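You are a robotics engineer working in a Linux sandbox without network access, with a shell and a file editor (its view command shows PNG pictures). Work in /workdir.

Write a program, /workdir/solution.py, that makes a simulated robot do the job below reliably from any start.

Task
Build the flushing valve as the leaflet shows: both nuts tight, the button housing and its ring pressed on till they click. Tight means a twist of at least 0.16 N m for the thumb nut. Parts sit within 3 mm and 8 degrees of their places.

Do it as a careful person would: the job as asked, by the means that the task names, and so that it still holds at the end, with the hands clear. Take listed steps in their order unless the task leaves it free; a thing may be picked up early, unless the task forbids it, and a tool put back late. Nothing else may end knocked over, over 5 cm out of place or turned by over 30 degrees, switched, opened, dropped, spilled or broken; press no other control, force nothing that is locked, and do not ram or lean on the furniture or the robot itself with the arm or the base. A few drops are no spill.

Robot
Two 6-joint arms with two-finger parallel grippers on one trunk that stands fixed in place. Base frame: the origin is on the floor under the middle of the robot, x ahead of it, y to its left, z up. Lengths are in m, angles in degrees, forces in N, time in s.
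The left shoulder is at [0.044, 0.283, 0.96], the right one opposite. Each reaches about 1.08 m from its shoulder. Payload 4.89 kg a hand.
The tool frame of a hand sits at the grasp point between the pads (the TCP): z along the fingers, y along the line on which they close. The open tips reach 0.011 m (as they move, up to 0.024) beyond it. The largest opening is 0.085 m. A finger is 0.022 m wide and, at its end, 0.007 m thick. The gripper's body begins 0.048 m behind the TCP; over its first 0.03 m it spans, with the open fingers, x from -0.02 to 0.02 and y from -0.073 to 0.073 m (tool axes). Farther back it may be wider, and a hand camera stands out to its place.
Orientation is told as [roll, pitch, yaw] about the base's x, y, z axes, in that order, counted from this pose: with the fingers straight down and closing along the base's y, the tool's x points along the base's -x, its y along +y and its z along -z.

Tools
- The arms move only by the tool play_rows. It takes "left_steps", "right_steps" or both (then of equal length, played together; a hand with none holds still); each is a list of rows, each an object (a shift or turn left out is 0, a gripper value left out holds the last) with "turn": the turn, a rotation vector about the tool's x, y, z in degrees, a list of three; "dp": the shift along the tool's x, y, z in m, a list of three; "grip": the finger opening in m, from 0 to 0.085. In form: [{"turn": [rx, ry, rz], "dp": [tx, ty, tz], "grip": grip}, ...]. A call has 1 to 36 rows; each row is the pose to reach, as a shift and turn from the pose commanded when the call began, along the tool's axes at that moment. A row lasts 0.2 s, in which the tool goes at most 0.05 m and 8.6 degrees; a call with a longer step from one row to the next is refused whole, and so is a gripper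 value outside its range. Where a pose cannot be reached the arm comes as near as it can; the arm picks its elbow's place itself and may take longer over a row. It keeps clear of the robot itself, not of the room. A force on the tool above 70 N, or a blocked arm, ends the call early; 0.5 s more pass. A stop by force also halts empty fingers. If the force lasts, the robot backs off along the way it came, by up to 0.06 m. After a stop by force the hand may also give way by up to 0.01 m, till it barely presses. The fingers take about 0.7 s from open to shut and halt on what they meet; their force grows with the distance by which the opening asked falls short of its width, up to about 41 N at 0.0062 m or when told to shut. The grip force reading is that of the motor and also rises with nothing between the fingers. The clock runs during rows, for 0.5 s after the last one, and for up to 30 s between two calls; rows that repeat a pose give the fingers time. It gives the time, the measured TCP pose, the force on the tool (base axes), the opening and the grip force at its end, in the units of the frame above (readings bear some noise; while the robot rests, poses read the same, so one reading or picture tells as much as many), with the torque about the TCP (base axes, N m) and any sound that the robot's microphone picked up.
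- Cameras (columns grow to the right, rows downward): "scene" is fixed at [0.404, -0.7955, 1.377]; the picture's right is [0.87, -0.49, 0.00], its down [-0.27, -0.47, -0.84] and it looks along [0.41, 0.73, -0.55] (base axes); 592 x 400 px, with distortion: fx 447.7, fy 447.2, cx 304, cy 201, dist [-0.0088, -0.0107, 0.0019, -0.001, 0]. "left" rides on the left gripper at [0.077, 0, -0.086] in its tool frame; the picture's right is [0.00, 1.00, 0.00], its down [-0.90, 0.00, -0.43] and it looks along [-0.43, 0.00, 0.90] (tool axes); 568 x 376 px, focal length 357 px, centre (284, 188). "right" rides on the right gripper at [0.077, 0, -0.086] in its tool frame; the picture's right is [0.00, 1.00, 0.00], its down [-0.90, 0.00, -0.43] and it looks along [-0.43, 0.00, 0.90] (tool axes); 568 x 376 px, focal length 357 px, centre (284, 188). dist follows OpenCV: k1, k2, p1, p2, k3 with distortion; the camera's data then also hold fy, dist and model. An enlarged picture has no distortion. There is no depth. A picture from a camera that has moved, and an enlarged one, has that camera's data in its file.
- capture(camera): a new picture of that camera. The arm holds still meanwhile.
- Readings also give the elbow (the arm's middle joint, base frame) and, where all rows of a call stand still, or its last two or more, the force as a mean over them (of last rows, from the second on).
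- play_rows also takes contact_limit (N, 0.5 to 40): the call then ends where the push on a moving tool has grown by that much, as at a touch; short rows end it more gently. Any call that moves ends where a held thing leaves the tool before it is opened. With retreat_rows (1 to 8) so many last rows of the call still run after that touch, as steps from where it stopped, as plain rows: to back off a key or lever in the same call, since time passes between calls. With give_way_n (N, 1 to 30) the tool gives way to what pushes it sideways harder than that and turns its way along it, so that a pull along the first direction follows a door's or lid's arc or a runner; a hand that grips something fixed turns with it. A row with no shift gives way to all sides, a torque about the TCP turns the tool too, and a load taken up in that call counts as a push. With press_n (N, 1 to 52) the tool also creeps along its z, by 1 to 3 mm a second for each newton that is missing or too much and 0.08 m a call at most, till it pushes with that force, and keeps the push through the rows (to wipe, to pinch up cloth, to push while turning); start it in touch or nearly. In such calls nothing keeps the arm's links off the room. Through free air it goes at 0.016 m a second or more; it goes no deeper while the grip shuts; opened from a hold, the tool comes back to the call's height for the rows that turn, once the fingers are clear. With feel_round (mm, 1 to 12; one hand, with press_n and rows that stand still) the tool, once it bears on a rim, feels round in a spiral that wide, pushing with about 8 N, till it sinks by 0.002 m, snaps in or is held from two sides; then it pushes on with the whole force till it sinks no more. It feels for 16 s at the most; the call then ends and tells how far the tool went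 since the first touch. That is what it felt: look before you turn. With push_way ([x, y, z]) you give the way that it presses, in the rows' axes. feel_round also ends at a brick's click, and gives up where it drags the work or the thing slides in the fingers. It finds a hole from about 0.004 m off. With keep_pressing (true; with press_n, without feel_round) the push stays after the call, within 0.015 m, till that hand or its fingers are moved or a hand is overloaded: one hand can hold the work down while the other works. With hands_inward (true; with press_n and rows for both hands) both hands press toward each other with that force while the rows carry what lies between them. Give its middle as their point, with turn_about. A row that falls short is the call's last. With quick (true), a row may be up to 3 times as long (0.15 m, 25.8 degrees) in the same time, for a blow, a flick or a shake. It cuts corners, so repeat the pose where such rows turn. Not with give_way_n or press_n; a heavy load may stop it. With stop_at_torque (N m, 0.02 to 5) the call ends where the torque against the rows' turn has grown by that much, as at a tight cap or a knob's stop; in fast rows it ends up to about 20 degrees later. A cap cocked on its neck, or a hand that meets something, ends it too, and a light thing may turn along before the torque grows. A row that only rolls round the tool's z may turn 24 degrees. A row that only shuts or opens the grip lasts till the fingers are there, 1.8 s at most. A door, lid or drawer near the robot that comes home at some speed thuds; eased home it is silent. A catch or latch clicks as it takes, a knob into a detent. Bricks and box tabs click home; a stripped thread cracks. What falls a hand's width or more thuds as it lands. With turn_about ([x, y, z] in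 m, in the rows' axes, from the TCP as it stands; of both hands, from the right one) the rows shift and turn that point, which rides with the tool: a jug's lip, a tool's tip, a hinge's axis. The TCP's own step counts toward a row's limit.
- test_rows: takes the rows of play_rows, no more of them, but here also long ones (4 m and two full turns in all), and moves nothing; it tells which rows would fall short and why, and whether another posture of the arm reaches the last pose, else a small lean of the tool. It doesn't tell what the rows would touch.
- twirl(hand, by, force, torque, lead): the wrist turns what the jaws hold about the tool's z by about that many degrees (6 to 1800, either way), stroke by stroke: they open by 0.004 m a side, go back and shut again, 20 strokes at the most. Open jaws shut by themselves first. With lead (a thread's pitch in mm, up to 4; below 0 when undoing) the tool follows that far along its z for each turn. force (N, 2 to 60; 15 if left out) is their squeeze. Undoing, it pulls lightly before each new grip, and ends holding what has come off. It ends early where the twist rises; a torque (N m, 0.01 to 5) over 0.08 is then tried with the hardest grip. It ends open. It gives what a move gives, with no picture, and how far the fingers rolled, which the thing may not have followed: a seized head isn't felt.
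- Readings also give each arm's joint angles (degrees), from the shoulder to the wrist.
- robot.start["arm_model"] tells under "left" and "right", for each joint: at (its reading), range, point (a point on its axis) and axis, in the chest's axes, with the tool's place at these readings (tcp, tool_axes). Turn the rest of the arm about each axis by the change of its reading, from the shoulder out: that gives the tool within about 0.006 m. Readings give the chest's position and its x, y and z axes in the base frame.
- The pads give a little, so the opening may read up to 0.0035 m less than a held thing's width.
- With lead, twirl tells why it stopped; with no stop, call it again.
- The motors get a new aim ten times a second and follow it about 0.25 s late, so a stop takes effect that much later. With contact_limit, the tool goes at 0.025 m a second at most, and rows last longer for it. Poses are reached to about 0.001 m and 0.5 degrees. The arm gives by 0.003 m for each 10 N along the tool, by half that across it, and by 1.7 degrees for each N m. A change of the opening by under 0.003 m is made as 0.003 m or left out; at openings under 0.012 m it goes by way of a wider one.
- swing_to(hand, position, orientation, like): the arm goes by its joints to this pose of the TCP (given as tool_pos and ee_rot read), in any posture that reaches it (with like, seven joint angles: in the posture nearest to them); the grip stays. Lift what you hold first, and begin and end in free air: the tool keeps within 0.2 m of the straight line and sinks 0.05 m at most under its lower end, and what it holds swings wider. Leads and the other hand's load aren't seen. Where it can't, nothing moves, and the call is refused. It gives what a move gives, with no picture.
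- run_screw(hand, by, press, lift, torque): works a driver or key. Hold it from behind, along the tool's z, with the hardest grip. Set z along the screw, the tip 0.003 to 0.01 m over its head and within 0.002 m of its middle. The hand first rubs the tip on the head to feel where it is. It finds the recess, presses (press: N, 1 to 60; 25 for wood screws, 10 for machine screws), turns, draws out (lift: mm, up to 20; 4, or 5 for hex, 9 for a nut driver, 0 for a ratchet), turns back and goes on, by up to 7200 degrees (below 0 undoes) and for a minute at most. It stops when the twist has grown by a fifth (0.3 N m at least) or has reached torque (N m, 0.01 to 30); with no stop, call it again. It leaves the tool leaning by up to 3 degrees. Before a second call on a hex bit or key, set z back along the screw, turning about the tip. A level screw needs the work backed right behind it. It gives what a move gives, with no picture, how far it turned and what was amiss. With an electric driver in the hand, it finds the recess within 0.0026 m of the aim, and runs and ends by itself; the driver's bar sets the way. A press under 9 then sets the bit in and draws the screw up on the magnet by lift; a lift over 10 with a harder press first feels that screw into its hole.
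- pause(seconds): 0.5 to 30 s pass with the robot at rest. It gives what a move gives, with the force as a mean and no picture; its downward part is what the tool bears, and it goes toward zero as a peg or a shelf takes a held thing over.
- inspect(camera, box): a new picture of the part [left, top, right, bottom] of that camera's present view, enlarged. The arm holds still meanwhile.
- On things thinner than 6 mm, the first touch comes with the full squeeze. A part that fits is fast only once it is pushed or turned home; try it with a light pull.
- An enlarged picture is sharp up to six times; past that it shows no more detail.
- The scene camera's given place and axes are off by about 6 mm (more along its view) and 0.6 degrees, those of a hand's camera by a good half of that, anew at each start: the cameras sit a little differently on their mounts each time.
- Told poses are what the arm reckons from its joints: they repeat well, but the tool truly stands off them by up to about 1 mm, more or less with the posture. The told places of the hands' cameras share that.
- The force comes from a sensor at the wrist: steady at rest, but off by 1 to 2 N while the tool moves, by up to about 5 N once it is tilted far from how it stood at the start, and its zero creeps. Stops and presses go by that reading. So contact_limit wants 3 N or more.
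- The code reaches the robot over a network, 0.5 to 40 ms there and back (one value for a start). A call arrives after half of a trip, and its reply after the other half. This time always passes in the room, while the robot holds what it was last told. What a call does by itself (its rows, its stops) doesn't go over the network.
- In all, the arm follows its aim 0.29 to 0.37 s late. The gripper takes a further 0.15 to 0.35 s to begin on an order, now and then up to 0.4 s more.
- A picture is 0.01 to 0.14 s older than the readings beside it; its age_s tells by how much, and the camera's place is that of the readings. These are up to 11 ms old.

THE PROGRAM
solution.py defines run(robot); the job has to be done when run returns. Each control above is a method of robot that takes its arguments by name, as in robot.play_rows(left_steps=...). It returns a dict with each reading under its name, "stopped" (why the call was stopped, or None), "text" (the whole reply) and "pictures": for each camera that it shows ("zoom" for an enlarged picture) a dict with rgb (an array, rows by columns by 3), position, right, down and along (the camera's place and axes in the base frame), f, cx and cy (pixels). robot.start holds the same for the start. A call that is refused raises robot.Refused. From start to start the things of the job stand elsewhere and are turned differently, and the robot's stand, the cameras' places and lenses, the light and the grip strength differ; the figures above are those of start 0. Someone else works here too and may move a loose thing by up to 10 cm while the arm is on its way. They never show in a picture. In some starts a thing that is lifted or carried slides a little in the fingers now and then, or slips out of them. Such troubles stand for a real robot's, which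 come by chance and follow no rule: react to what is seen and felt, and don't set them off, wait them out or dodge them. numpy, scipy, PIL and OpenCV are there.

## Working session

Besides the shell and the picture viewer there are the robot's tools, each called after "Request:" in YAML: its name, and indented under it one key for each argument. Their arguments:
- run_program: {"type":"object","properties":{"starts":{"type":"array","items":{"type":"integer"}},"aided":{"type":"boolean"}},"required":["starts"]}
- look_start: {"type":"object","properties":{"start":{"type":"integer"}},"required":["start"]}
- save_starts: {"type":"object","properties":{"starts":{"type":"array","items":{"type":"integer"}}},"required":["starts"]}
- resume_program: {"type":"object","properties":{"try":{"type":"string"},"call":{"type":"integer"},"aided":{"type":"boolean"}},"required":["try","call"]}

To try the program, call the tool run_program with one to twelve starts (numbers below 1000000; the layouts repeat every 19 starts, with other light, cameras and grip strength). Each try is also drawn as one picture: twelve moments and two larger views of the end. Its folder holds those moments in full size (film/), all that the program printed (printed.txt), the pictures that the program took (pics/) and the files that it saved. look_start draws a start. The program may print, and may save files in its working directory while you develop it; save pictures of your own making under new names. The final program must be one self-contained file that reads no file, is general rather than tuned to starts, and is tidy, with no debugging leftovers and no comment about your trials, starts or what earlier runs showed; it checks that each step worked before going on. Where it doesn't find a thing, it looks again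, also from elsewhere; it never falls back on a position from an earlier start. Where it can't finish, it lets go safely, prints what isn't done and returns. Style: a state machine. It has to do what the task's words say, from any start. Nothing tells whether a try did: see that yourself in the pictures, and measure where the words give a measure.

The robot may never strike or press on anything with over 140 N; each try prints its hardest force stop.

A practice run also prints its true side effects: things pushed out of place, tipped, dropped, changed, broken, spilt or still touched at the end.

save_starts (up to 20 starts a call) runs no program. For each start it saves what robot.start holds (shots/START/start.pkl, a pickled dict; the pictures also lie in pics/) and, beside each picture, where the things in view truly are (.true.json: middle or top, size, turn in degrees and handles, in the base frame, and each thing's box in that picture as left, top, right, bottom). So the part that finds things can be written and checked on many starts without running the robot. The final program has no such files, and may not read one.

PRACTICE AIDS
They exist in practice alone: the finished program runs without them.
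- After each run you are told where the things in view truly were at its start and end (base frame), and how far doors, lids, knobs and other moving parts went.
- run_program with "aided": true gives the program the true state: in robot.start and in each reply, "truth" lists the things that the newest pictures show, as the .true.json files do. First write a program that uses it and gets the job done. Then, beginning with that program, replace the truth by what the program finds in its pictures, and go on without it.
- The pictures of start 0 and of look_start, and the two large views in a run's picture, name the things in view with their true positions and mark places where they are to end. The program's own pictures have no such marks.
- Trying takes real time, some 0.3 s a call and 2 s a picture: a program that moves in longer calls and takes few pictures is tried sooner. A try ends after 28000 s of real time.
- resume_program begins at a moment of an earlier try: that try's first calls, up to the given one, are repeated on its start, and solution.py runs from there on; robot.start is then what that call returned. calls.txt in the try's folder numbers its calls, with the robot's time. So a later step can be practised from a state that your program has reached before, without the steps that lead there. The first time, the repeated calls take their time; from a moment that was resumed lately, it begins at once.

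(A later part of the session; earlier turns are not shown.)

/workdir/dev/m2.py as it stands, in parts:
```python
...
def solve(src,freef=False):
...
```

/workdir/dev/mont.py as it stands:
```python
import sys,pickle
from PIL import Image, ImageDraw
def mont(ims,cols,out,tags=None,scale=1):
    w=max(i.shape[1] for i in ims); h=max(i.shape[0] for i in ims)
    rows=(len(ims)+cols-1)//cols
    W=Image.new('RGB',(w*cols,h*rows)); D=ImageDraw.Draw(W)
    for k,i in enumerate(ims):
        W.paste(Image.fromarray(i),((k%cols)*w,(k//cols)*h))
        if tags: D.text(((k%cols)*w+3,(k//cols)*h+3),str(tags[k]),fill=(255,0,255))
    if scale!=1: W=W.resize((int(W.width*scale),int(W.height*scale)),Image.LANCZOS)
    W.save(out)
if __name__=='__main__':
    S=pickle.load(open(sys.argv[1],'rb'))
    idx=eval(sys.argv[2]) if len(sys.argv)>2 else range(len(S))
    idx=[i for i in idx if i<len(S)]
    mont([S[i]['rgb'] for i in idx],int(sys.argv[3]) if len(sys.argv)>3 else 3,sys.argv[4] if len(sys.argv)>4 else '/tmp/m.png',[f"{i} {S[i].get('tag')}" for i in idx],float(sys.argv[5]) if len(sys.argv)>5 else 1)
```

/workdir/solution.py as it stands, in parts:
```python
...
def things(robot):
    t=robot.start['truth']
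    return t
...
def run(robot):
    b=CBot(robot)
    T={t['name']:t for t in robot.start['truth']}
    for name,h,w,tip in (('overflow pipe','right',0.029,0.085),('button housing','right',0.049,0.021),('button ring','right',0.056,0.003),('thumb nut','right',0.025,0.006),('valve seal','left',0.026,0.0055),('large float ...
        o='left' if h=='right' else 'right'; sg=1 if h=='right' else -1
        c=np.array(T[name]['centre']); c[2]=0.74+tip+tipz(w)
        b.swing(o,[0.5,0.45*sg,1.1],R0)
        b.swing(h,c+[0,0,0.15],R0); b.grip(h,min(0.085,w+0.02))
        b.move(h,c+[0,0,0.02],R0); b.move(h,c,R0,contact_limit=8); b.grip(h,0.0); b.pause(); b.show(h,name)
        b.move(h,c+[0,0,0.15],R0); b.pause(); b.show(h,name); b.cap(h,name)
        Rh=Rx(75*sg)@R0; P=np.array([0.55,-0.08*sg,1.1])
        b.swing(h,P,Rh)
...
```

View /tmp/a.png

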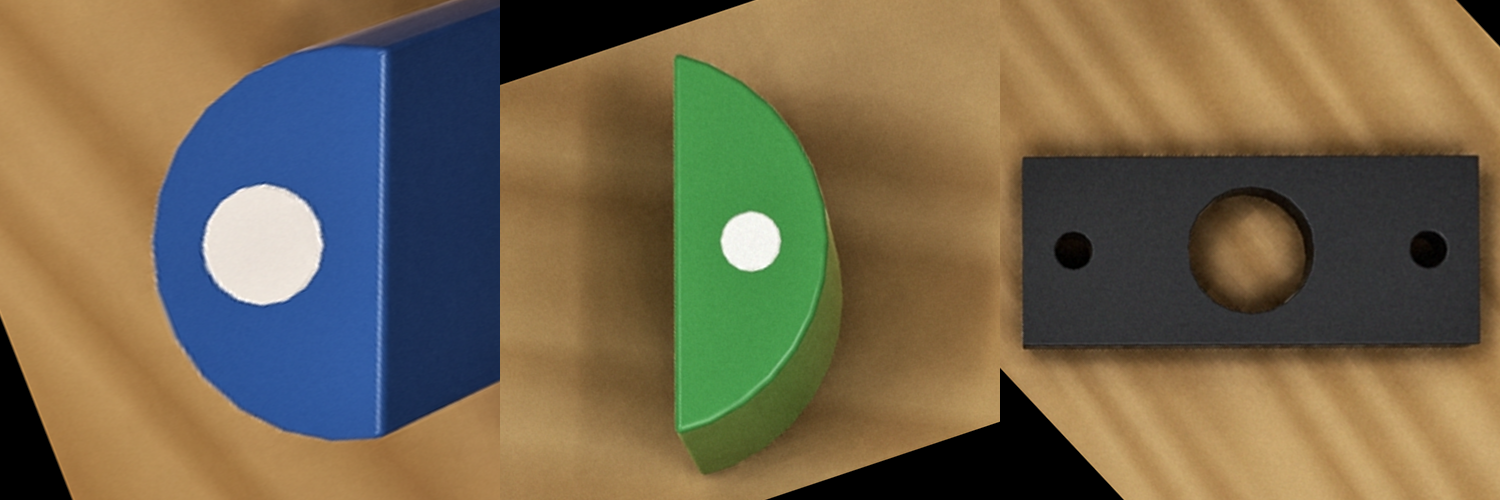

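```bash
cd /workdir
cat > src/a_base.py <<'E'
"""Builds the flushing valve of the leaflet with two arms.

A state machine surveys the table, calibrates the hand cameras, draws the base
within reach and then fits the parts one by one. Every part is found and
measured by matching a model of its edges to the hand cameras' pictures: on
the table, in the fingers, and again in its place on the valve.
"""
from dataclasses import dataclass, field
from itertools import product

import cv2
import numpy as np
from scipy import ndimage
from scipy.optimize import least_squares
from scipy.spatial.transform import Rotation

MM = 1e-3
TABLE_Z = 0.74
EX, EY, EZ = np.eye(3)


# ---------------------------------------------------------------- poses (4 x 4 matrices)

def pose(position=(0, 0, 0), axes=None):
    matrix = np.eye(4)
    matrix[:3, 3] = position
    if axes is not None:
        matrix[:3, :3] = axes
    return matrix


def turn(axis, degrees):
    return Rotation.from_rotvec(np.asarray(axis, float) * degrees, degrees=True).as_matrix()


def turn_vector(axes):
    return Rotation.from_matrix(axes).as_rotvec(degrees=True)


def inverse(matrix):
    return pose(-matrix[:3, :3].T @ matrix[:3, 3], matrix[:3, :3].T)


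def apply(matrix, points):
    return points @ matrix[:3, :3].T + matrix[:3, 3]


def shifted(matrix, offset):
    return pose(matrix[:3, 3] + offset, matrix[:3, :3])


def turned_about(matrix, point, axes):
    return pose(point + axes @ (matrix[:3, 3] - point), axes @ matrix[:3, :3])


def norm(vectors):
    return np.linalg.norm(vectors, axis=-1)


def unit(vectors):
    return vectors / np.maximum(norm(vectors), 1e-12)[..., None]


def heading(vector):
    return np.degrees(np.arctan2(vector[1], vector[0]))


def direction(degrees):
    return turn(EZ, degrees)[:, 0]


def angle_between(a, b):
    return np.degrees(np.arctan2(norm(np.cross(a, b)), a @ b))


def wrapped(degrees, period=360):
    return (degrees + period / 2) % period - period / 2


def swing(a, b):
    """The smallest turn that takes direction a to direction b."""
    return turn(unit(np.cross(a, b)), angle_between(a, b))

E
cat > src/b_shapes.py <<'E'

# ---------------------------------------------------------------- models of the parts

@dataclass
class Solid:
    """An upright tube cut by planes (normal . point <= offset); lengths in m."""
    at: np.ndarray
    inner: float
    outer: float
    low: float
    high: float
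    planes: list
    outline: np.ndarray

    def hides(self, points, eye, slack=0.2 * MM):
        """Which of the points the solid hides from the eye."""
        rays = eye - points
        first, last = np.zeros(len(points)), np.ones(len(points))
        for normal, offset in [(EZ, self.high), (-EZ, -self.low)] + self.planes:
            rate = rays @ normal
            rate = np.where(np.abs(rate) < 1e-9, 1e-9, rate)
            crossing = (offset - slack - points @ normal) / rate
            first = np.where(rate < 0, np.maximum(first, crossing), first)
            last = np.where(rate > 0, np.minimum(last, crossing), last)
        start, run = points[:, :2] - self.at, rays[:, :2]
        closest = -(start * run).sum(1) / np.maximum((run * run).sum(1), 1e-12)

        def radius(share):
            return norm(start + run * share[:, None])

        return ((first < last) & (radius(np.clip(closest, first, last)) < self.outer - slack)
                & (np.maximum(radius(first), radius(last)) > self.inner + slack))


class Shape:
    """Sharp edges and solids of a part. Built in mm, z up, the origin under its middle."""
    SPACING = 1.5

    def __init__(self):
        self.points, self.tangents = np.zeros((0, 3)), np.zeros((0, 3))
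        self.walls, self.solids = [], []

    def _add(self, points, tangents):
        self.points = np.vstack([self.points, points * MM])
        self.tangents = np.vstack([self.tangents, tangents])
        return self

    def circles(self, *rims, at=(0, 0), arc=(0, 360)):
        for radius, z in rims:
            count = max(16, int(np.radians(arc[1] - arc[0]) * radius / self.SPACING))
            a = np.radians(np.interp(np.arange(count) + 0.5, (0, count), arc))
            self._add(np.stack([at[0] + radius * np.cos(a), at[1] + radius * np.sin(a), z + 0 * a], 1),
                      np.stack([-np.sin(a), np.cos(a), 0 * a], 1))
        return self

    def lines(self, *corners):
        for a, b in zip(np.array(corners, float), np.array(corners[1:], float)):
            count = max(2, int(norm(b - a) / self.SPACING))
            share = (np.arange(count)[:, None] + 0.5) / count
            self._add(a + (b - a) * share, np.tile(unit(b - a), (count, 1)))
        return self

    def tube(self, inner, outer, low, high, at=(0, 0), planes=(), round_wall=True):
        at, planes = np.array(at) * MM, [(normal, offset * MM) for normal, offset in planes]
        a = np.linspace(0, 2 * np.pi, 24, endpoint=False)
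        outline = np.stack([at[0] + outer * MM * np.cos(a), at[1] + outer * MM * np.sin(a), 0 * a], 1)
        for normal, offset in planes:
            outline -= np.maximum(outline @ normal - offset, 0)[:, None] * normal
        outline = np.vstack([outline + EZ * low * MM, outline + EZ * high * MM])
        solid = Solid(at, inner * MM if inner else -1.0, outer * MM, low * MM, high * MM, planes, outline)
        self.solids.append(solid)
        if round_wall and high - low > 3:
            self.walls.append(solid)
        return self

    def box(self, xs, ys, zs, hole=0):
        planes = [(-EX, -xs[0]), (EX, xs[1]), (-EY, -ys[0]), (EY, ys[1])]
        return self.tube(hole, 2 * np.hypot(max(np.abs(xs)), max(np.abs(ys))), *zs, planes=planes, round_wall=False)

    def slab(self, half_x, half_y, height, hole=0):
        corners = [(half_x, half_y), (-half_x, half_y), (-half_x, -half_y), (half_x, -half_y)]
        for z in (0, height):
            self.lines(*[(x, y, z) for x, y in corners + corners[:1]])
        for x, y in corners:
            self.lines((x, y, 0), (x, y, height))
        return self.box((-half_x, half_x), (-half_y, half_y), (0, height), hole)

    @property
    def outline(self):
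        return np.vstack([solid.outline for solid in self.solids])

    def edges_from(self, eye):
        """Points and tangents of the sharp edges, and of the round walls' flanks as the eye sees them."""
        points, tangents = [self.points], [self.tangents]
        for wall in self.walls:
            to_eye = eye[:2] - wall.at
            if norm(to_eye) < 1.3 * wall.outer:
                continue
            z = np.arange(wall.low + MM, wall.high - 0.5 * MM, self.SPACING * MM)
            for side in (1, -1):
                angle = heading(to_eye) + side * np.degrees(np.arccos(wall.outer / norm(to_eye)))
                foot = np.append(wall.at, 0) + wall.outer * direction(angle)
                if all(foot @ normal <= offset for normal, offset in wall.planes):
                    points.append(foot + z[:, None] * EZ)
                    tangents.append(np.tile(EZ, (len(z), 1)))
        return np.vstack(points), np.vstack(tangents)


POST_X = 45 * MM
PIN_TOP, POST_TOP, STUD_TOP = 81 * MM, 133.5 * MM, 157.5 * MM


def base_shape():
    pin, post, stud = PIN_TOP / MM, POST_TOP / MM, STUD_TOP / MM
    shape = Shape().slab(68, 58, 5)
    shape.circles((55, 5), (55, 17), (30, 17), (30, 27), (6, pin - 2), (4, pin))
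    shape.tube(0, 55, 5, 17).tube(0, 30, 17, 27).tube(0, 6, 27, pin - 2).tube(0, 4, pin - 2.5, pin)
    for at in ((POST_X / MM, 0), (-POST_X / MM, 0)):
        shape.circles((7, post), (4, stud - 2), (3, stud), at=at)
        shape.tube(0, 7, 17, post, at).tube(0, 4, post, stud - 2, at).tube(0, 3, stud - 2.5, stud, at)
    return shape


def float_shape(radius, height):
    shape = Shape().circles((15.6, height - 1.2), (16.8, height), (radius - 1.5, height), (radius, height - 1.5),
                            (15.6, 1.2), (16.8, 0), (radius - 1.5, 0), (radius, 1.5))
    return shape.tube(15.6, radius, 1.5, height - 1.5).tube(16.8, radius - 1.5, 0, height, round_wall=False)


def button_shape(flat, side, dot_x, dot_radius):
    """A piece of a 40 mm cylinder on the given side (+1 or -1) of its flat face at x = flat."""
    half_arc, half_chord = np.degrees(np.arccos(side * flat / 20)), np.sqrt(20 ** 2 - flat ** 2)
    middle = 0 if side > 0 else 180
    shape = Shape().circles((20, 0), (20, 24), arc=(middle - half_arc, middle + half_arc))
    shape.circles((dot_radius, 24), at=(dot_x, 0))
    shape.lines(*[(flat, y * half_chord, z) for y, z in ((1, 0), (1, 24), (-1, 24), (-1, 0), (1, 0))])
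    return shape.tube(0, 20, 0, 24, planes=[(-side * EX, -side * flat)])


SHAPES = {
    "base": base_shape(),
    "seal": Shape().circles((28, 0), (28, 4), (13, 4), (13, 14), (6.5, 14), (8, 0))
                   .tube(6.5, 28, 0, 4).tube(6.5, 13, 4, 14),
    "pipe": Shape().circles((21, 0), (21, 12), (15, 111.5), (12, 113), (8, 0))
                   .tube(6.5, 21, 0, 12).tube(12, 15, 12, 111.5).tube(12, 13.5, 111, 113),
    "large float": float_shape(27, 34),
    "small float": float_shape(23, 20),
    "bridge": Shape().slab(58, 24, 10, hole=15.8).circles((15.8, 0), (15.8, 10))
                     .circles((4.7, 10), at=(45, 0)).circles((4.7, 10), at=(-45, 0)),
    "nut": Shape().circles((8, 0), (12.25, 5), (12.25, 17), (4.2, 17), (4.2, 0))
                  .tube(4.2, 8, 0, 5).tube(4.2, 12.25, 5, 17),
    "housing": Shape().circles((20.5, 0), (16.3, 0), (24.5, 21), (24.5, 35), (23.5, 36), (21.5, 36), (20.5, 35), (20.5, 26))
                      .tube(15.1, 20.5, 0, 19).tube(0, 24.5, 21, 26).tube(20.5, 24.5, 26, 35).tube(21.5, 23.5, 34.5, 36),
    "small button": button_shape(4.4, 1, 12, 3),
    "large button": button_shape(3.6, -1, -9, 6),
    "ring": Shape().circles((28, 0), (24.8, 0), (28, 12), (24.8, 15), (20.8, 15), (20.8, 11))
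                   .tube(24.8, 28, 0, 12).tube(20.8, 24.8, 11, 15, round_wall=False),
}


@dataclass(eq=False)
class Body:
    """A shape at a pose."""
    shape: Shape
    pose: np.ndarray

    def hides(self, points, eye):
        to_own = inverse(self.pose)
        points, eye = apply(to_own, points), apply(to_own, eye)
        return np.any([solid.hides(points, eye) for solid in self.shape.solids], axis=0)

E
cat > src/c_fit.py <<'E'

# ---------------------------------------------------------------- matching models to pictures

class Shot:
    """A picture, the pose of its camera (axes: right, down, along) and the bodies that may hide things in it."""

    def __init__(self, picture, camera, blockers=()):
        self.rgb, self.f = picture["rgb"], picture["f"]
        self.centre = np.array([picture["cx"], picture["cy"]]) - 0.5
        self.size = np.array(self.rgb.shape[1::-1])
        self.camera, self.eye, self.blockers = camera, camera[:3, 3], list(blockers)
        self.tone = cv2.GaussianBlur(np.sqrt(self.rgb.astype(np.float32) * 255), (0, 0), 1.0)
        self._slopes = {}

    def project(self, points):
        own = (points - self.eye) @ self.camera[:3, :3]
        return self.f * own[..., :2] / np.maximum(own[..., 2:], 1e-3) + self.centre

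    def on_plane(self, pixels, height):
        """Where the rays through the pixels meet the level plane at this height."""
        flat = (np.asarray(pixels, float) - self.centre) / self.f
        rays = np.concatenate([flat, np.ones_like(flat[..., :1])], -1) @ self.camera[:3, :3].T
        return self.eye + rays * (height - self.eye[2]) / np.minimum(rays[..., 2:], -1e-3)

    def scale(self, points):
        """Pixels per metre at the points."""
        return self.f / np.maximum((points - self.eye) @ self.camera[:3, 2], 1e-3)

    def shows(self, pixels, border=0):
        return np.all((pixels >= border) & (pixels <= self.size - 1 - border), axis=-1)

    def visible_edges(self, body, others=()):
        """The body's unhidden edge points, with their pixels and their normals in the picture."""
        points, tangents = body.shape.edges_from(apply(inverse(body.pose), self.eye))
        points, tangents = apply(body.pose, points), tangents @ body.pose[:3, :3].T
        keep = self.shows(self.project(points), 4)
        for blocker in [body, *others, *self.blockers]:
            if keep.any():
                keep[keep] = ~blocker.hides(points[keep], self.eye)
        points, tangents = points[keep], tangents[keep]
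        pixels = self.project(points)
        along = self.project(points + tangents * MM) - pixels
        keep = norm(along) > 0.25 * MM * self.scale(points)
        return points[keep], pixels[keep], unit(along[keep])[:, ::-1] * [1, -1]

    def edges_near(self, pixels, normals, reach):
        """Offset along each normal to the best edge within reach (pixels), and its strength."""
        steps = np.arange(-np.ceil(reach) - 1, np.ceil(reach) + 1.01, 0.5)
        profile = 0
        for aside in (-1.5, 0, 1.5):
            spots = (pixels + aside * normals[:, ::-1] * [1, -1])[:, None] + normals[:, None] * steps[:, None]
            spots = spots.astype(np.float32)
            profile = profile + cv2.remap(self.tone, spots[..., 0], spots[..., 1], cv2.INTER_LINEAR,
                                          borderMode=cv2.BORDER_REPLICATE) / 3
        slope, steps = norm(profile[:, 2:] - profile[:, :-2]), steps[1:-1]
        left, middle, right = slope[:, :-2], slope[:, 1:-1], slope[:, 2:]
        worth = np.sqrt(middle) * np.exp(-(steps[1:-1] / reach) ** 2) * ((middle >= left) & (middle > right))
        best = np.arange(len(pixels)), worth.argmax(1)
        left, middle, right = left[best], middle[best], right[best]
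        between = np.clip(0.5 * (left - right) / np.minimum(left - 2 * middle + right, -1e-6), -0.5, 0.5)
        return steps[1:-1][best[1]] + 0.5 * between, middle * (worth[best] > 0)

    def slopes(self, shrink):
        """How clearly an edge of each of 12 directions runs through each pixel of the shrunk picture."""
        if shrink not in self._slopes:
            small = cv2.resize(self.tone, None, fx=1 / shrink, fy=1 / shrink, interpolation=cv2.INTER_AREA)
            dx, dy = cv2.Sobel(small, cv2.CV_32F, 1, 0) / 8, cv2.Sobel(small, cv2.CV_32F, 0, 1) / 8
            across = np.array([norm(dx * np.cos(a) + dy * np.sin(a)) for a in np.arange(12) * np.pi / 12])
            clear = np.maximum(across - 1.5 * np.roll(across, 6, axis=0), 0)
            self._slopes[shrink] = (clear / (clear + 6)).astype(np.float32)
        return self._slopes[shrink]


@dataclass
class Match:
    """A fitted pose, the share of the model's visible edges that the pictures confirm, and their number."""
    pose: np.ndarray
    support: float
    count: int


EDGE_STRENGTH = 2.0


def refine(shots, body, spread, others=(), frame=np.eye(3), reaches=(1.2, 0.7, 0.4, 0.3)):
    """Fits the body's edges to those of the pictures.

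    spread: how far it may shift (mm) along and turn (degrees) about the axes of the frame."""
    stiffness = 1 / np.concatenate([np.array(spread[:3]) * MM, np.radians(spread[3:])]) ** 2
    current, moved = body.pose, np.zeros(6)
    support, count = 0.0, 0
    for reach in reaches:
        pivot = apply(current, body.shape.outline.mean(0))
        slopes, misses, weights, confirmed = [], [], [], []
        for shot in shots:
            points, pixels, normals = shot.visible_edges(Body(body.shape, current), others)
            if not len(points):
                continue
            scale = shot.scale(points)
            offsets, strengths = shot.edges_near(pixels, normals, max(2.0, reach * MM * np.median(scale)))
            depthward = -((pixels - shot.centre) * normals).sum(1) / shot.f
            sideways = np.column_stack([normals, depthward]) @ shot.camera[:3, :3].T
            slopes.append(np.hstack([sideways @ frame, np.cross(points - pivot, sideways) @ frame]))
            misses.append(offsets / scale)
            weights.append(np.clip(strengths / EDGE_STRENGTH - 0.7, 0, 1))
            confirmed.append((strengths > EDGE_STRENGTH) & (np.abs(offsets) < np.maximum(1.0, 0.3 * MM * scale)))
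        if not slopes:
            return Match(body.pose, 0.0, 0)
        slopes, misses, weights, confirmed = map(np.concatenate, (slopes, misses, weights, confirmed))
        step, noise = np.zeros(6), 0.4 * reach * MM
        for _ in range(6):
            trust = weights / (1 + ((misses - slopes @ step) / noise) ** 2) / (0.6 * MM) ** 2
            step = np.linalg.solve(slopes.T * trust @ slopes + np.diag(stiffness),
                                   slopes.T @ (trust * misses) - stiffness * moved)
        moved += step
        current = shifted(turned_about(current, pivot, Rotation.from_rotvec(frame @ step[3:]).as_matrix()),
                          frame @ step[:3])
        support, count = confirmed.mean(), len(confirmed)
    return Match(current, support, count)


def slide_search(shot, body, window, others=(), normal=EZ):
    """Slides the body's edges over the picture, up to window (m) each way.

    Gives the best few (score, pose), each shifted within the plane with this normal."""
    points, pixels, normals = shot.visible_edges(body, others)
    if len(points) < 20:
        return []
    middle = points.mean(0)
    shrink = max(1, int(round(shot.scale(middle) * MM / 2.2)))
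    slopes = shot.slopes(shrink)
    half = int(np.ceil(window * shot.scale(middle) / shrink))
    pick = np.linspace(0, len(points) - 1, min(len(points), 260)).astype(int)
    cells = np.rint((pixels[pick] + 0.5) / shrink - 0.5).astype(int)
    bins = np.rint(np.arctan2(normals[pick, 1], normals[pick, 0]) / np.pi * 12).astype(int) % 12
    scores = np.zeros((2 * half + 1, 2 * half + 1), np.float32)
    height, width = slopes.shape[1:]
    for (u, v), way in zip(cells - half, bins):
        left, top = max(u, 0), max(v, 0)
        patch = slopes[way, top:min(v + 2 * half + 1, height), left:min(u + 2 * half + 1, width)]
        scores[top - v:top - v + patch.shape[0], left - u:left - u + patch.shape[1]] += patch
    peaks = np.argwhere(scores == ndimage.maximum_filter(scores, 5))
    found = []
    for v, u in sorted(peaks, key=lambda peak: -scores[tuple(peak)])[:2]:
        flat = (shot.project(middle) + (np.array([u, v]) - half) * shrink - shot.centre) / shot.f
        ray = shot.camera[:3, :3] @ np.append(flat, 1)
        spot = shot.eye + ray * ((middle - shot.eye) @ normal) / (ray @ normal)
        found.append((scores[v, u] / len(pick), shifted(body.pose, spot - middle)))
    return found


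def match(shots, shape, guesses, window, spread, others=(), frame=np.eye(3), normal=EZ, tries=3):
    """The best fit of the shape near any of the guessed poses."""
    starts = [found for guess in guesses
              for found in slide_search(shots[0], Body(shape, guess), window, others, normal)]
    starts.sort(key=lambda found: -found[0])
    fits = [refine(shots, Body(shape, start), spread, others, frame) for _, start in starts[:tries]]
    return max(fits, key=lambda fit: fit.support, default=Match(guesses[0], 0.0, 0))

E
cat > dev/viz.py <<'E'
def overlay(shot, bodies, others=(), text=''):
    im=np.ascontiguousarray(shot.rgb.copy())
    for b in bodies:
        pts,pix,nor=shot.visible_edges(b,[o for o in list(others)+list(bodies) if o is not b])
        if not len(pts): continue
        sc=shot.scale(pts); off,st=shot.edges_near(pix,nor,max(2.0,0.3*MM*np.median(sc)))
        ok=(st>EDGE_STRENGTH)&(np.abs(off)<np.maximum(1,0.3*MM*sc))
        for p,o in zip(pix,ok): cv2.circle(im,tuple(int(x) for x in np.rint(p*8)),8,(0,255,255) if o else (255,0,255),-1,cv2.LINE_AA,3)
    if text: cv2.putText(im,text,(4,im.shape[0]-6),cv2.FONT_HERSHEY_SIMPLEX,0.5,(0,0,0),3); cv2.putText(im,text,(4,im.shape[0]-6),cv2.FONT_HERSHEY_SIMPLEX,0.5,(255,255,255),1)
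    return im
E
cat > dev/t1.py <<'E'
import pickle,time,sys; sys.path.insert(0,'dev')
for f in('src/a_base.py','src/b_shapes.py','src/c_fit.py','dev/viz.py'): exec(open(f).read())
from mont import mont
np.set_printoptions(precision=2,suppress=True,linewidth=150)
def mk(s): return Shot(s,pose(s['position'],np.stack([s['right'],s['down'],s['along']],1)))
S=pickle.load(open('runs/004_start6/shots.pkl','rb')); S7=pickle.load(open('runs/007_start6/shots.pkl','rb'))
L=[('base',[S[0],S[1],S7[18],S7[22]],(0.83,-0.088),6),('seal',S[2:4],(0.697,0.353),0),('pipe',S[4:6],(0.689,-0.013),0),('large float',S[6:8],(0.754,0.191),0),('small float',S[8:10],(0.72,0.078),0),('bridge',S[10:12],(0.937,-0.335),-38),
('large button',S[12:13],(0.974,0.047),136),('small button',S[13:15],(0.6965,-0.102),-83),('nut',S[15:17],(0.841,0.138),0),('housing',S[17:19],(0.766,-0.38),0),('ring',S[19:21],(0.699,-0.217),0)]
ims=[]
for n,ss,xy,yaw in L:
    for s in ss:
        sh=mk(s); t=time.time()
        m=match([sh],SHAPES[n],[pose([*xy,0.74],turn(EZ,yaw))],0.012,(5,5,3,0.2,0.2,5))
        print(n,round(m.support,2),m.count,(m.pose[:3,3]-[*xy,0.74])*1e3,turn_vector(m.pose[:3,:3]),round(time.time()-t,2))
        ims.append(overlay(sh,[Body(SHAPES[n],m.pose)],text=n))
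mont([ims[i] for i in(2,3,7,9,13,14,16,17,19,20,21,22)],3,'/tmp/a.png')
E
python3 dev/t1.py
```

```text
base 0.9 1197 [ 0.36 -0.31 -3.14] [-0.11  0.08  6.28] 0.24
base 0.82 1335 [ 3.73  0.44 -3.76] [ 0.07 -0.11  6.27] 0.17
base 0.86 1289 [ 1.33  1.31 -3.15] [ 0.08 -0.1   6.06] 0.15
base 0.83 1237 [ 0.79 -0.51 -3.5 ] [-0.11  0.13  6.34] 0.15
seal 1.0 293 [-2.57  1.13 -0.8 ] [0.05 0.03 0.  ] 0.04
seal 0.97 303 [-1.56  0.94 -2.15] [0.1  0.08 0.  ] 0.03
pipe 0.84 296 [-0.63 -0.48 -2.87] [-0.11  0.06  0.01] 0.1
pipe 0.9 356 [ 0.65 -0.37 -3.11] [-0.    0.05 -0.  ] 0.1
large float 0.99 449 [-1.97  1.67 -0.39] [ 0.15  0.04 -0.  ] 0.03
large float 0.96 467 [-1.45  1.47 -1.97] [0.19 0.12 0.  ] 0.03
small float 1.0 407 [-1.66  1.58 -0.51] [0.07 0.01 0.  ] 0.03
small float 0.96 452 [-1.11  1.29 -1.57] [0.13 0.05 0.  ] 0.03
bridge 0.91 475 [-0.2  -0.46 -4.82] [ -0.06  -0.01 -37.76] 0.1
bridge 0.77 475 [ 3.4  -0.82 -6.55] [ -0.12   0.01 -38.01] 0.1
large button 0.96 179 [-0.97  1.26 -2.49] [  0.04  -0.03 135.92] 0.02
small button 0.93 115 [-0.56 -0.63 -1.54] [  0.02   0.02 -82.94] 0.01
small button 0.78 132 [-2.01 -1.54 -1.27] [  0.01   0.01 -81.16] 0.02
nut 0.98 114 [-1.77  1.58  0.04] [ 0.01 -0.   -0.  ] 0.01
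nut 1.0 121 [-2.91  2.2  -0.29] [0.02 0.01 0.  ] 0.01
housing 0.84 492 [-0.62 -0.58 -3.99] [ 0.    0.04 -0.  ] 0.03
housing 0.73 536 [-0.75 -1.08 -3.14] [-0.    0.11  0.  ] 0.03
ring 0.98 418 [-0.62 -0.54 -3.08] [-0.   -0.02 -0.  ] 0.04
ring 0.89 448 [ 0.92 -0.61 -3.89] [-0.02  0.01 -0.  ] 0.03
```

View /tmp/a.png

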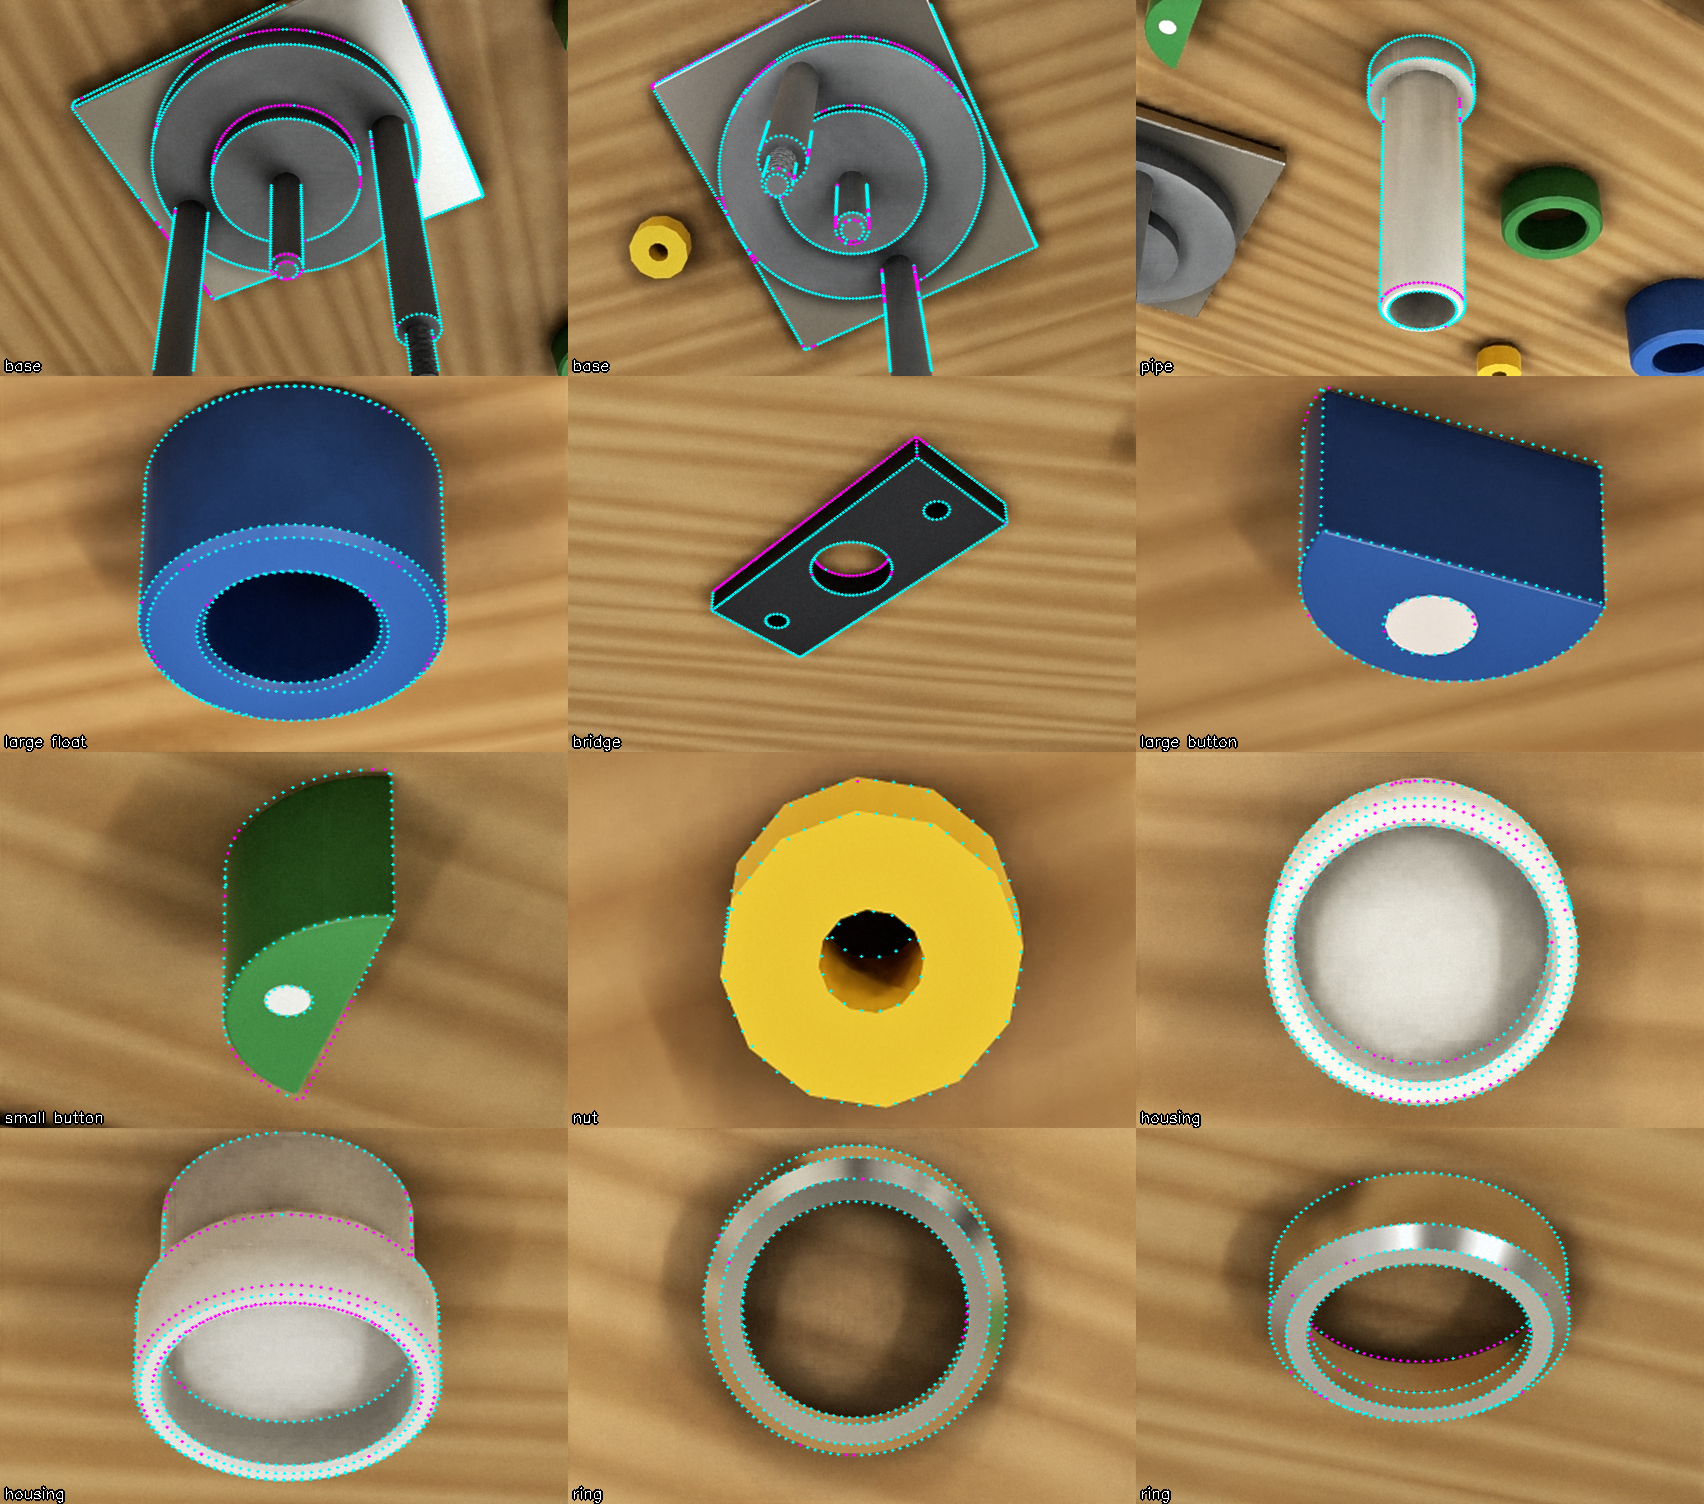

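```bash
cd /workdir
cat > src/d_hand.py <<'E'

# ---------------------------------------------------------------- the hand and the room it needs

DOWN = np.diag([-1.0, 1.0, -1.0])
OPEN = 0.085
CAMERA_MOUNT = pose((0.077, 0, -0.086), turn(EY, -25.5) @ turn(EZ, 90))


def finger_tip(gap):
    """How far the finger tips reach beyond the TCP; they swing forward as they close."""
    return np.sqrt(0.0575 ** 2 - (gap / 2 - 0.0054) ** 2) - 0.0329


def tool_axes(yaw, lean=(0, 0, 0)):
    """The fingers down, turned by yaw, and then leant by the given turn (degrees, about a level axis)."""
    return turn(lean, 1) @ turn(EZ, yaw) @ DOWN


def yaw_and_lean(axes):
    lean = swing(-EZ, axes[:, 2])
    return heading(lean.T @ axes @ -EX), turn_vector(lean)


def finger_boxes(gap):
    """Both fingers as boxes in the tool's frame: (low, high) for x, y and z."""
    half, tip = gap / 2, finger_tip(gap)
    boxes = np.array([[(-0.011, 0.011), (half, half + 0.0075), (tip - 0.038, tip)],
                      [(-0.0075, 0.0075), (half + 0.007, half + 0.0145), (tip - 0.040, tip - 0.002)],
                      [(-0.018, 0.018), (half - 0.002, half + 0.031), (tip - 0.075, tip - 0.038)]])
    mirrored = boxes.copy()
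    mirrored[:, 1] = -boxes[:, 1, ::-1]
    return np.vstack([boxes, mirrored])


PALM_BOXES = np.array([[(-0.020, 0.020), (-0.068, 0.068), (-0.112, -0.048)],
                       [(-0.038, 0.038), (-0.038, 0.038), (-0.200, -0.112)],
                       [(0.060, 0.100), (-0.020, 0.020), (-0.125, -0.080)],
                       [(0.038, 0.075), (-0.010, 0.010), (-0.145, -0.110)],
                       [(-0.058, -0.030), (-0.018, 0.018), (-0.140, -0.098)]])


def finger_shape(gap):
    shape = Shape()
    for box in finger_boxes(gap):
        shape.box(*(box + [-0.0007, 0.0007]) / MM)
    return shape


def box_corners(boxes):
    return np.array([corner for box in boxes for corner in product(*box)])


def box_distance(points, boxes):
    """The least distance from the points to the boxes; below zero inside."""
    if not len(points):
        return np.inf
    outside = np.abs(points[:, None] - boxes.mean(2)) - (boxes[:, :, 1] - boxes[:, :, 0]) / 2
    return (norm(np.maximum(outside, 0)) + np.minimum(outside.max(2), 0)).min()


def segment_distance(points, a, b):
    share = np.clip((points - a) @ (b - a) / ((b - a) @ (b - a)), 0, 1)
    return norm(points - a - share[:, None] * (b - a)).min(initial=np.inf)


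def surface_points(shape, spacing=0.005):
    """Points all over the outside of a shape."""
    points = []
    for solid in shape.solids:
        rim = solid.outline[:len(solid.outline) // 2]
        rim = np.vstack([np.linspace(a, b, 1 + int(norm(b - a) / spacing), endpoint=False)
                         for a, b in zip(rim, np.roll(rim, -1, 0))])
        middle, height = rim.mean(0), solid.high - solid.low
        points += [rim + z * EZ for z in np.linspace(0, height, 2 + int(height / spacing))]
        points += [middle + (rim - middle) * share + height * EZ for share in (0.33, 0.67)]
    points = np.vstack(points)
    return points[np.unique(np.rint(points / (0.7 * spacing)), axis=0, return_index=True)[1]]


SURFACES = {kind: surface_points(shape) for kind, shape in SHAPES.items()}

E
cat > src/e_arm.py <<'E'

# ---------------------------------------------------------------- the arms

class Setback(Exception):
    """A step did not work; the state machine looks again and tries anew."""


class Link:
    """The robot and its newest readings."""

    def __init__(self, robot):
        self.robot, self.readings = robot, dict(robot.start)

    def call(self, control, **arguments):
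        try:
            reply = getattr(self.robot, control)(**arguments)
        except self.robot.Refused as refusal:
            raise Setback(f"{control} was refused: {refusal}") from refusal
        self.readings.update(reply)
        return reply


@dataclass
class Posture:
    """What an arm has to do to reach a tool pose."""
    stretch: float
    heading: float
    roll: float
    bones: list


class Arm:
    UPPER_ARM, FOREARM, WRIST_OFFSET, WRIST, HAND = 0.425, 0.392, 0.134, 0.100, 0.242
    MAX_STRETCH, MAX_ROLL = 0.808, 168
    ROW_SHIFT, ROW_TURN, MAX_ROWS = 0.045, 8.0, 36

    def __init__(self, link, side):
        self.link, self.side = link, side
        self.sign = 1 if side == "left" else -1
        self.shoulder = np.add(link.readings["chest position"], link.readings["arm_model"][side]["point"][0])
        self.mount = CAMERA_MOUNT
        self.table_z = TABLE_Z
        self.calibrated = False
        self.rest = pose(self.shoulder + [0.38, 0.08 * self.sign, 0.12], DOWN)

    def _read(self, name):
        return np.array(self.link.readings[f"{self.side}_{name}"], float)

    @property
    def tool(self):
        return pose(self._read("tool_pos"), Rotation.from_euler("xyz", self._read("ee_rot"), degrees=True).as_matrix() @ DOWN)

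    @property
    def gap(self):
        return float(self._read("finger_gap"))

    @property
    def force(self):
        return self._read("contact_force")

    def distance_to(self, point):
        return norm((point - self.shoulder)[:2])

    def posture(self, tool):
        wrist = tool[:3, 3] - self.HAND * tool[:3, 2]
        offset = np.degrees(np.arcsin(min(1, self.WRIST_OFFSET / self.distance_to(wrist))))
        arm_heading = heading(wrist - self.shoulder) + self.sign * offset
        ahead, inward = direction(arm_heading), direction(arm_heading - 90 * self.sign)
        link = unit(np.cross(tool[:3, 2], np.cross(EZ, ahead)))
        knuckle = wrist - self.WRIST * link
        forearm_end = knuckle - self.WRIST_OFFSET * inward
        stretch = norm(forearm_end - self.shoulder)
        along = (forearm_end - self.shoulder) / stretch
        out = min(self.UPPER_ARM, (stretch ** 2 + self.UPPER_ARM ** 2 - self.FOREARM ** 2) / (2 * stretch))
        elbow = self.shoulder + along * out + np.cross(along, np.cross(EZ, ahead)) * np.sqrt(self.UPPER_ARM ** 2 - out ** 2)
        roll = np.degrees(np.arctan2(np.cross(link, tool[:3, 0]) @ tool[:3, 2], -link @ tool[:3, 0]))
        bones = [(tool[:3, 3] - 0.19 * tool[:3, 2], wrist), (wrist, knuckle), (knuckle, forearm_end), (forearm_end, elbow)]
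        return Posture(stretch, arm_heading, roll, bones)

    def reaches(self, tool, spare=0.0):
        posture = self.posture(tool)
        return (0.25 < posture.stretch < self.MAX_STRETCH - spare and abs(posture.roll) < self.MAX_ROLL
                and abs(tool[:3, 2] @ direction(posture.heading + 90)) < 0.88)

    def drawn_in(self, tool):
        """The pose, drawn toward the shoulder as far as it takes to reach it."""
        inward = -direction(heading(tool[:3, 3] - self.shoulder))
        while self.posture(tool).stretch > self.MAX_STRETCH - 0.004 and self.distance_to(tool[:3, 3]) > 0.4:
            tool = shifted(tool, 0.005 * inward)
        return tool

    def clearance(self, tool, gap, obstacles, load=None):
        """The least distance from the hand, its load (a box in the tool's frame) and the forearm to the obstacles."""
        boxes = np.vstack([finger_boxes(gap), PALM_BOXES] + ([] if load is None else [load[None]]))
        near = obstacles[norm(obstacles[:, :2] - tool[:2, 3]) < 0.25]
        near = near[near[:, 2] > apply(tool, box_corners(boxes))[:, 2].min() - 0.05]
        bones = self.posture(tool).bones
        tall = obstacles[obstacles[:, 2] > np.min(bones, axis=(0, 1))[2] - 0.11]
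        return min(0.05, box_distance(apply(inverse(tool), near), boxes),
                   apply(tool, box_corners(PALM_BOXES))[:, 2].min() - self.table_z,
                   np.min(bones, axis=(0, 1))[2] - 0.06 - self.table_z,
                   *(segment_distance(tall, a, b) - 0.06 for a, b in bones))

    def line(self, start, end, shift=ROW_SHIFT, twist=ROW_TURN):
        """Poses along the straight way from start to end; the wrist rolls the way round that it can."""
        (yaw, lean), (end_yaw, end_lean) = yaw_and_lean(start[:3, :3]), yaw_and_lean(end[:3, :3])
        before, after = self.posture(start), self.posture(end)
        about = after.heading - before.heading + after.roll - before.roll
        spin = about + wrapped(end_yaw - yaw - about)
        way = end[:3, 3] - start[:3, 3]
        count = int(max(norm(way) / shift, (abs(spin) + norm(end_lean - lean)) / twist)) + 1
        return [pose(start[:3, 3] + way * share, tool_axes(yaw + spin * share, lean + (end_lean - lean) * share))
                for share in np.arange(1, count + 1) / count]

    def play(self, rows, **options):
        return self.link.call("play_rows", **{f"{self.side}_steps": rows}, **options)

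    def move(self, goal, shift=ROW_SHIFT, gap=None, **options):
        """Goes straight to the goal; tells whether it got there without being stopped."""
        steps = self.line(self.tool, goal, shift)
        for first in range(0, len(steps), 20):
            back = inverse(self.tool)
            rows = [{"dp": (back @ step)[:3, 3].tolist(), "turn": turn_vector((back @ step)[:3, :3]).tolist()}
                    for step in steps[first:first + 20]]
            if gap is not None:
                rows = [dict(row, grip=float(gap)) for row in rows]
            if self.play(rows, **options)["stopped"]:
                return False
        return True

    def pause(self, seconds=0.5):
        self.link.call("pause", seconds=seconds)

    def settle_at(self, goal, tolerance=0.25 * MM):
        """Goes to a goal close by and takes out what the arm falls short."""
        for _ in range(3):
            arrived = self.move(goal, shift=0.02)
            if not arrived or norm((self.tool - goal)[:3, 3]) < tolerance:
                break
        return arrived

    def grip(self, gap):
        self.play([{"grip": float(np.clip(gap, 0, OPEN))}])

    def _shot(self, picture, held):
        tool = self.tool
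        blockers = [Body(finger_shape(self.gap), tool)] + list(held)
        return Shot(picture, tool @ self.mount, blockers)

    def capture(self):
        return self._shot(self.link.call("capture", camera=self.side)["pictures"][self.side], ())

    def zoom(self, points, border, held=()):
        """An enlarged picture of the part of the view that shows the points and a border (m) round them."""
        wide = self.link.robot.start["pictures"][self.side]
        size = np.array(wide["rgb"].shape[1::-1])
        own = apply(inverse(self.tool @ self.mount), points)
        depth = np.maximum(own[:, 2:], 0.02)
        pixels = wide["f"] * own[:, :2] / depth + [wide["cx"], wide["cy"]]
        low = np.clip((pixels - wide["f"] * border / depth).min(0), 0, size)
        high = np.clip((pixels + wide["f"] * border / depth).max(0), 0, size)
        half = size / 2 * np.clip(((high - low) / size).max(), 0.17, 1)
        middle = np.clip((low + high) / 2, half, size - half)
        box = [int(round(edge)) for edge in (*(middle - half), *(middle + half))]
        return self._shot(self.link.call("inspect", camera=self.side, box=box)["pictures"]["zoom"], held)

E
cat > dev/build.sh <<'E'
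#!/bin/bash
# usage: dev/build.sh [extra files...]  -> solution.py
cd /workdir; cat src/*.py "$@" > solution.py; python3 -c "compile(open('solution.py').read(),'s','exec')"
E
chmod +x dev/build.sh
cat > dev/e5.py <<'E'
import pickle
def run(robot):
    link=Link(robot); arms=[Arm(link,s) for s in('left','right')]
    out=[]
    for a in arms: a.move(a.rest)
    for a in arms:
        for x,y in ((0.62,0.45),(0.80,0.45),(0.80,0.14),(0.62,0.14)):
            T=pose((x,y*a.sign,1.10),DOWN); a.move(T); a.pause()
            s=a.capture(); p=a.posture(a.tool)
            out.append(dict(rgb=s.rgb,f=s.f,cx=s.centre[0]+.5,cy=s.centre[1]+.5,tool=a.tool,gap=a.gap,side=a.side))
        print(a.side,p.stretch,p.heading,p.roll,p.bones[-1][1],link.readings[a.side+'_joint angles'],link.readings[a.side+'_elbow'])
        a.move(a.rest)
    pickle.dump(out,open('survey.pkl','wb'))
E
dev/build.sh dev/e5.py
```

```text
(no output)
```

Request:
run_program:
  starts: [13,15]
  aided: true

```text
start 13: the program ran to its end; ended at 35 s after 28 calls; force stops 0; side effects: none; picture: runs/008_start13/film.png
truly, at the start (base frame, m): flushing valve base middle [0.801, -0.089, 0.819], turned 168.0 degrees; valve seal middle [0.699, 0.332, 0.747], turned 178.0 degrees; overflow pipe middle [0.73, 0.219, 0.796], turned -103.0 degrees; large float middle [0.779, 0.325, 0.757], turned -69.0 degrees; small float middle [0.888, 0.208, 0.75], turned -20.0 degrees; valve bridge middle [0.947, -0.173, 0.745], turned -59.0 degrees; large button middle [0.773, 0.018, 0.752], turned 86.0 degrees; small button middle [0.81, 0.099, 0.752], turned 79.0 degrees; thumb nut middle [0.992, 0.014, 0.748], turned 151.0 degrees; thumb nut middle [1.051, -0.137, 0.748], turned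 -163.0 degrees; button housing middle [0.891, -0.366, 0.758], turned 13.0 degrees; button ring middle [0.738, -0.274, 0.747], turned 93.0 degrees
truly, at the end (base frame, m): flushing valve base middle [0.801, -0.089, 0.819], turned 168.0 degrees; valve seal middle [0.699, 0.332, 0.747], turned 178.0 degrees; overflow pipe middle [0.73, 0.219, 0.796], turned -103.0 degrees; large float middle [0.779, 0.325, 0.757], turned -69.0 degrees; small float middle [0.888, 0.208, 0.75], turned -20.0 degrees; valve bridge middle [0.947, -0.173, 0.745], turned -59.0 degrees; large button middle [0.773, 0.018, 0.752], turned 86.0 degrees; small button middle [0.81, 0.099, 0.752], turned 79.0 degrees; thumb nut middle [0.992, 0.014, 0.748], turned 151.0 degrees; thumb nut middle [1.051, -0.137, 0.748], turned -163.0 degrees; button housing middle [0.891, -0.366, 0.758], turned 13.0 degrees; button ring middle [0.738, -0.274, 0.747], turned 93.0 degrees
left 0.6391037145536344 -14.345017742644732 14.345017742644734 [0.17784933 0.3899131  1.36728174] [14.3, 16.6, 0.0, 77.1, 93.8, 90.0, 14.3] [0.176, 0.3831, 1.3669]
right 0.6380114687539175 14.099905532360333 -14.299989488788672 [ 0.17661819 -0.39075798  1.36769684] [14.1, 16.4, 0.0, 77.3, 93.7, 89.8, 14.3] [0.1751, -0.3841, 1.3679]

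start 15: the program ran to its end; ended at 34 s after 28 calls; force stops 0; side effects: none; picture: runs/008_start15/film.png
truly, at the start (base frame, m): flushing valve base middle [0.845, 0.132, 0.819], turned -88.0 degrees; valve seal middle [0.835, 0.471, 0.747], turned 11.0 degrees; overflow pipe middle [1.025, 0.233, 0.796], turned -150.0 degrees; large float middle [0.912, 0.257, 0.757], turned 177.0 degrees; small float middle [0.931, 0.418, 0.75], turned -82.0 degrees; valve bridge middle [0.998, 0.088, 0.745], turned 26.0 degrees; large button middle [0.664, -0.214, 0.752], turned -23.0 degrees; small button middle [0.692, 0.161, 0.752], turned -18.0 degrees; thumb nut middle [0.706, 0.083, 0.748], turned 178.0 degrees; thumb nut middle [0.788, -0.103, 0.748], turned -110.0 degrees; button housing middle [0.858, -0.071, 0.758], turned 97.0 degrees; button ring middle [0.7, -0.034, 0.747], turned 67.0 degrees
truly, at the end (base frame, m): flushing valve base middle [0.845, 0.132, 0.819], turned -88.0 degrees; valve seal middle [0.835, 0.471, 0.747], turned 11.0 degrees; overflow pipe middle [1.025, 0.233, 0.796], turned -150.0 degrees; large float middle [0.912, 0.257, 0.757], turned 177.0 degrees; small float middle [0.931, 0.418, 0.75], turned -82.0 degrees; valve bridge middle [0.998, 0.088, 0.745], turned 26.0 degrees; large button middle [0.664, -0.214, 0.752], turned -23.0 degrees; small button middle [0.692, 0.161, 0.752], turned -18.0 degrees; thumb nut middle [0.706, 0.083, 0.748], turned 178.0 degrees; thumb nut middle [0.788, -0.103, 0.748], turned -110.0 degrees; button housing middle [0.858, -0.071, 0.758], turned 97.0 degrees; button ring middle [0.7, -0.034, 0.747], turned 67.0 degrees
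left 0.637909226856865 -14.170462388637722 14.17046238863772 [0.17653267 0.39045137 1.36772065] [14.2, 16.4, 0.0, 77.4, 93.8, 90.0, 14.2] [0.175, 0.3837, 1.3681]
right 0.638824203807101 14.152210151243487 -14.152210151243487 [ 0.17677824 -0.39062897  1.36764869] [14.2, 16.5, 0.0, 77.2, 93.7, 90.0, 14.2] [0.1751, -0.3839, 1.3682]
```

```bash
cd /workdir; python3 dev/mont.py runs/008_start13/survey.pkl 'range(8)' 4 /tmp/a.png 0.8; ls runs
```

```text
002_start0
003_start0
004_start6
005_start6
006_start6
007_start6
008_start13
008_start15
```

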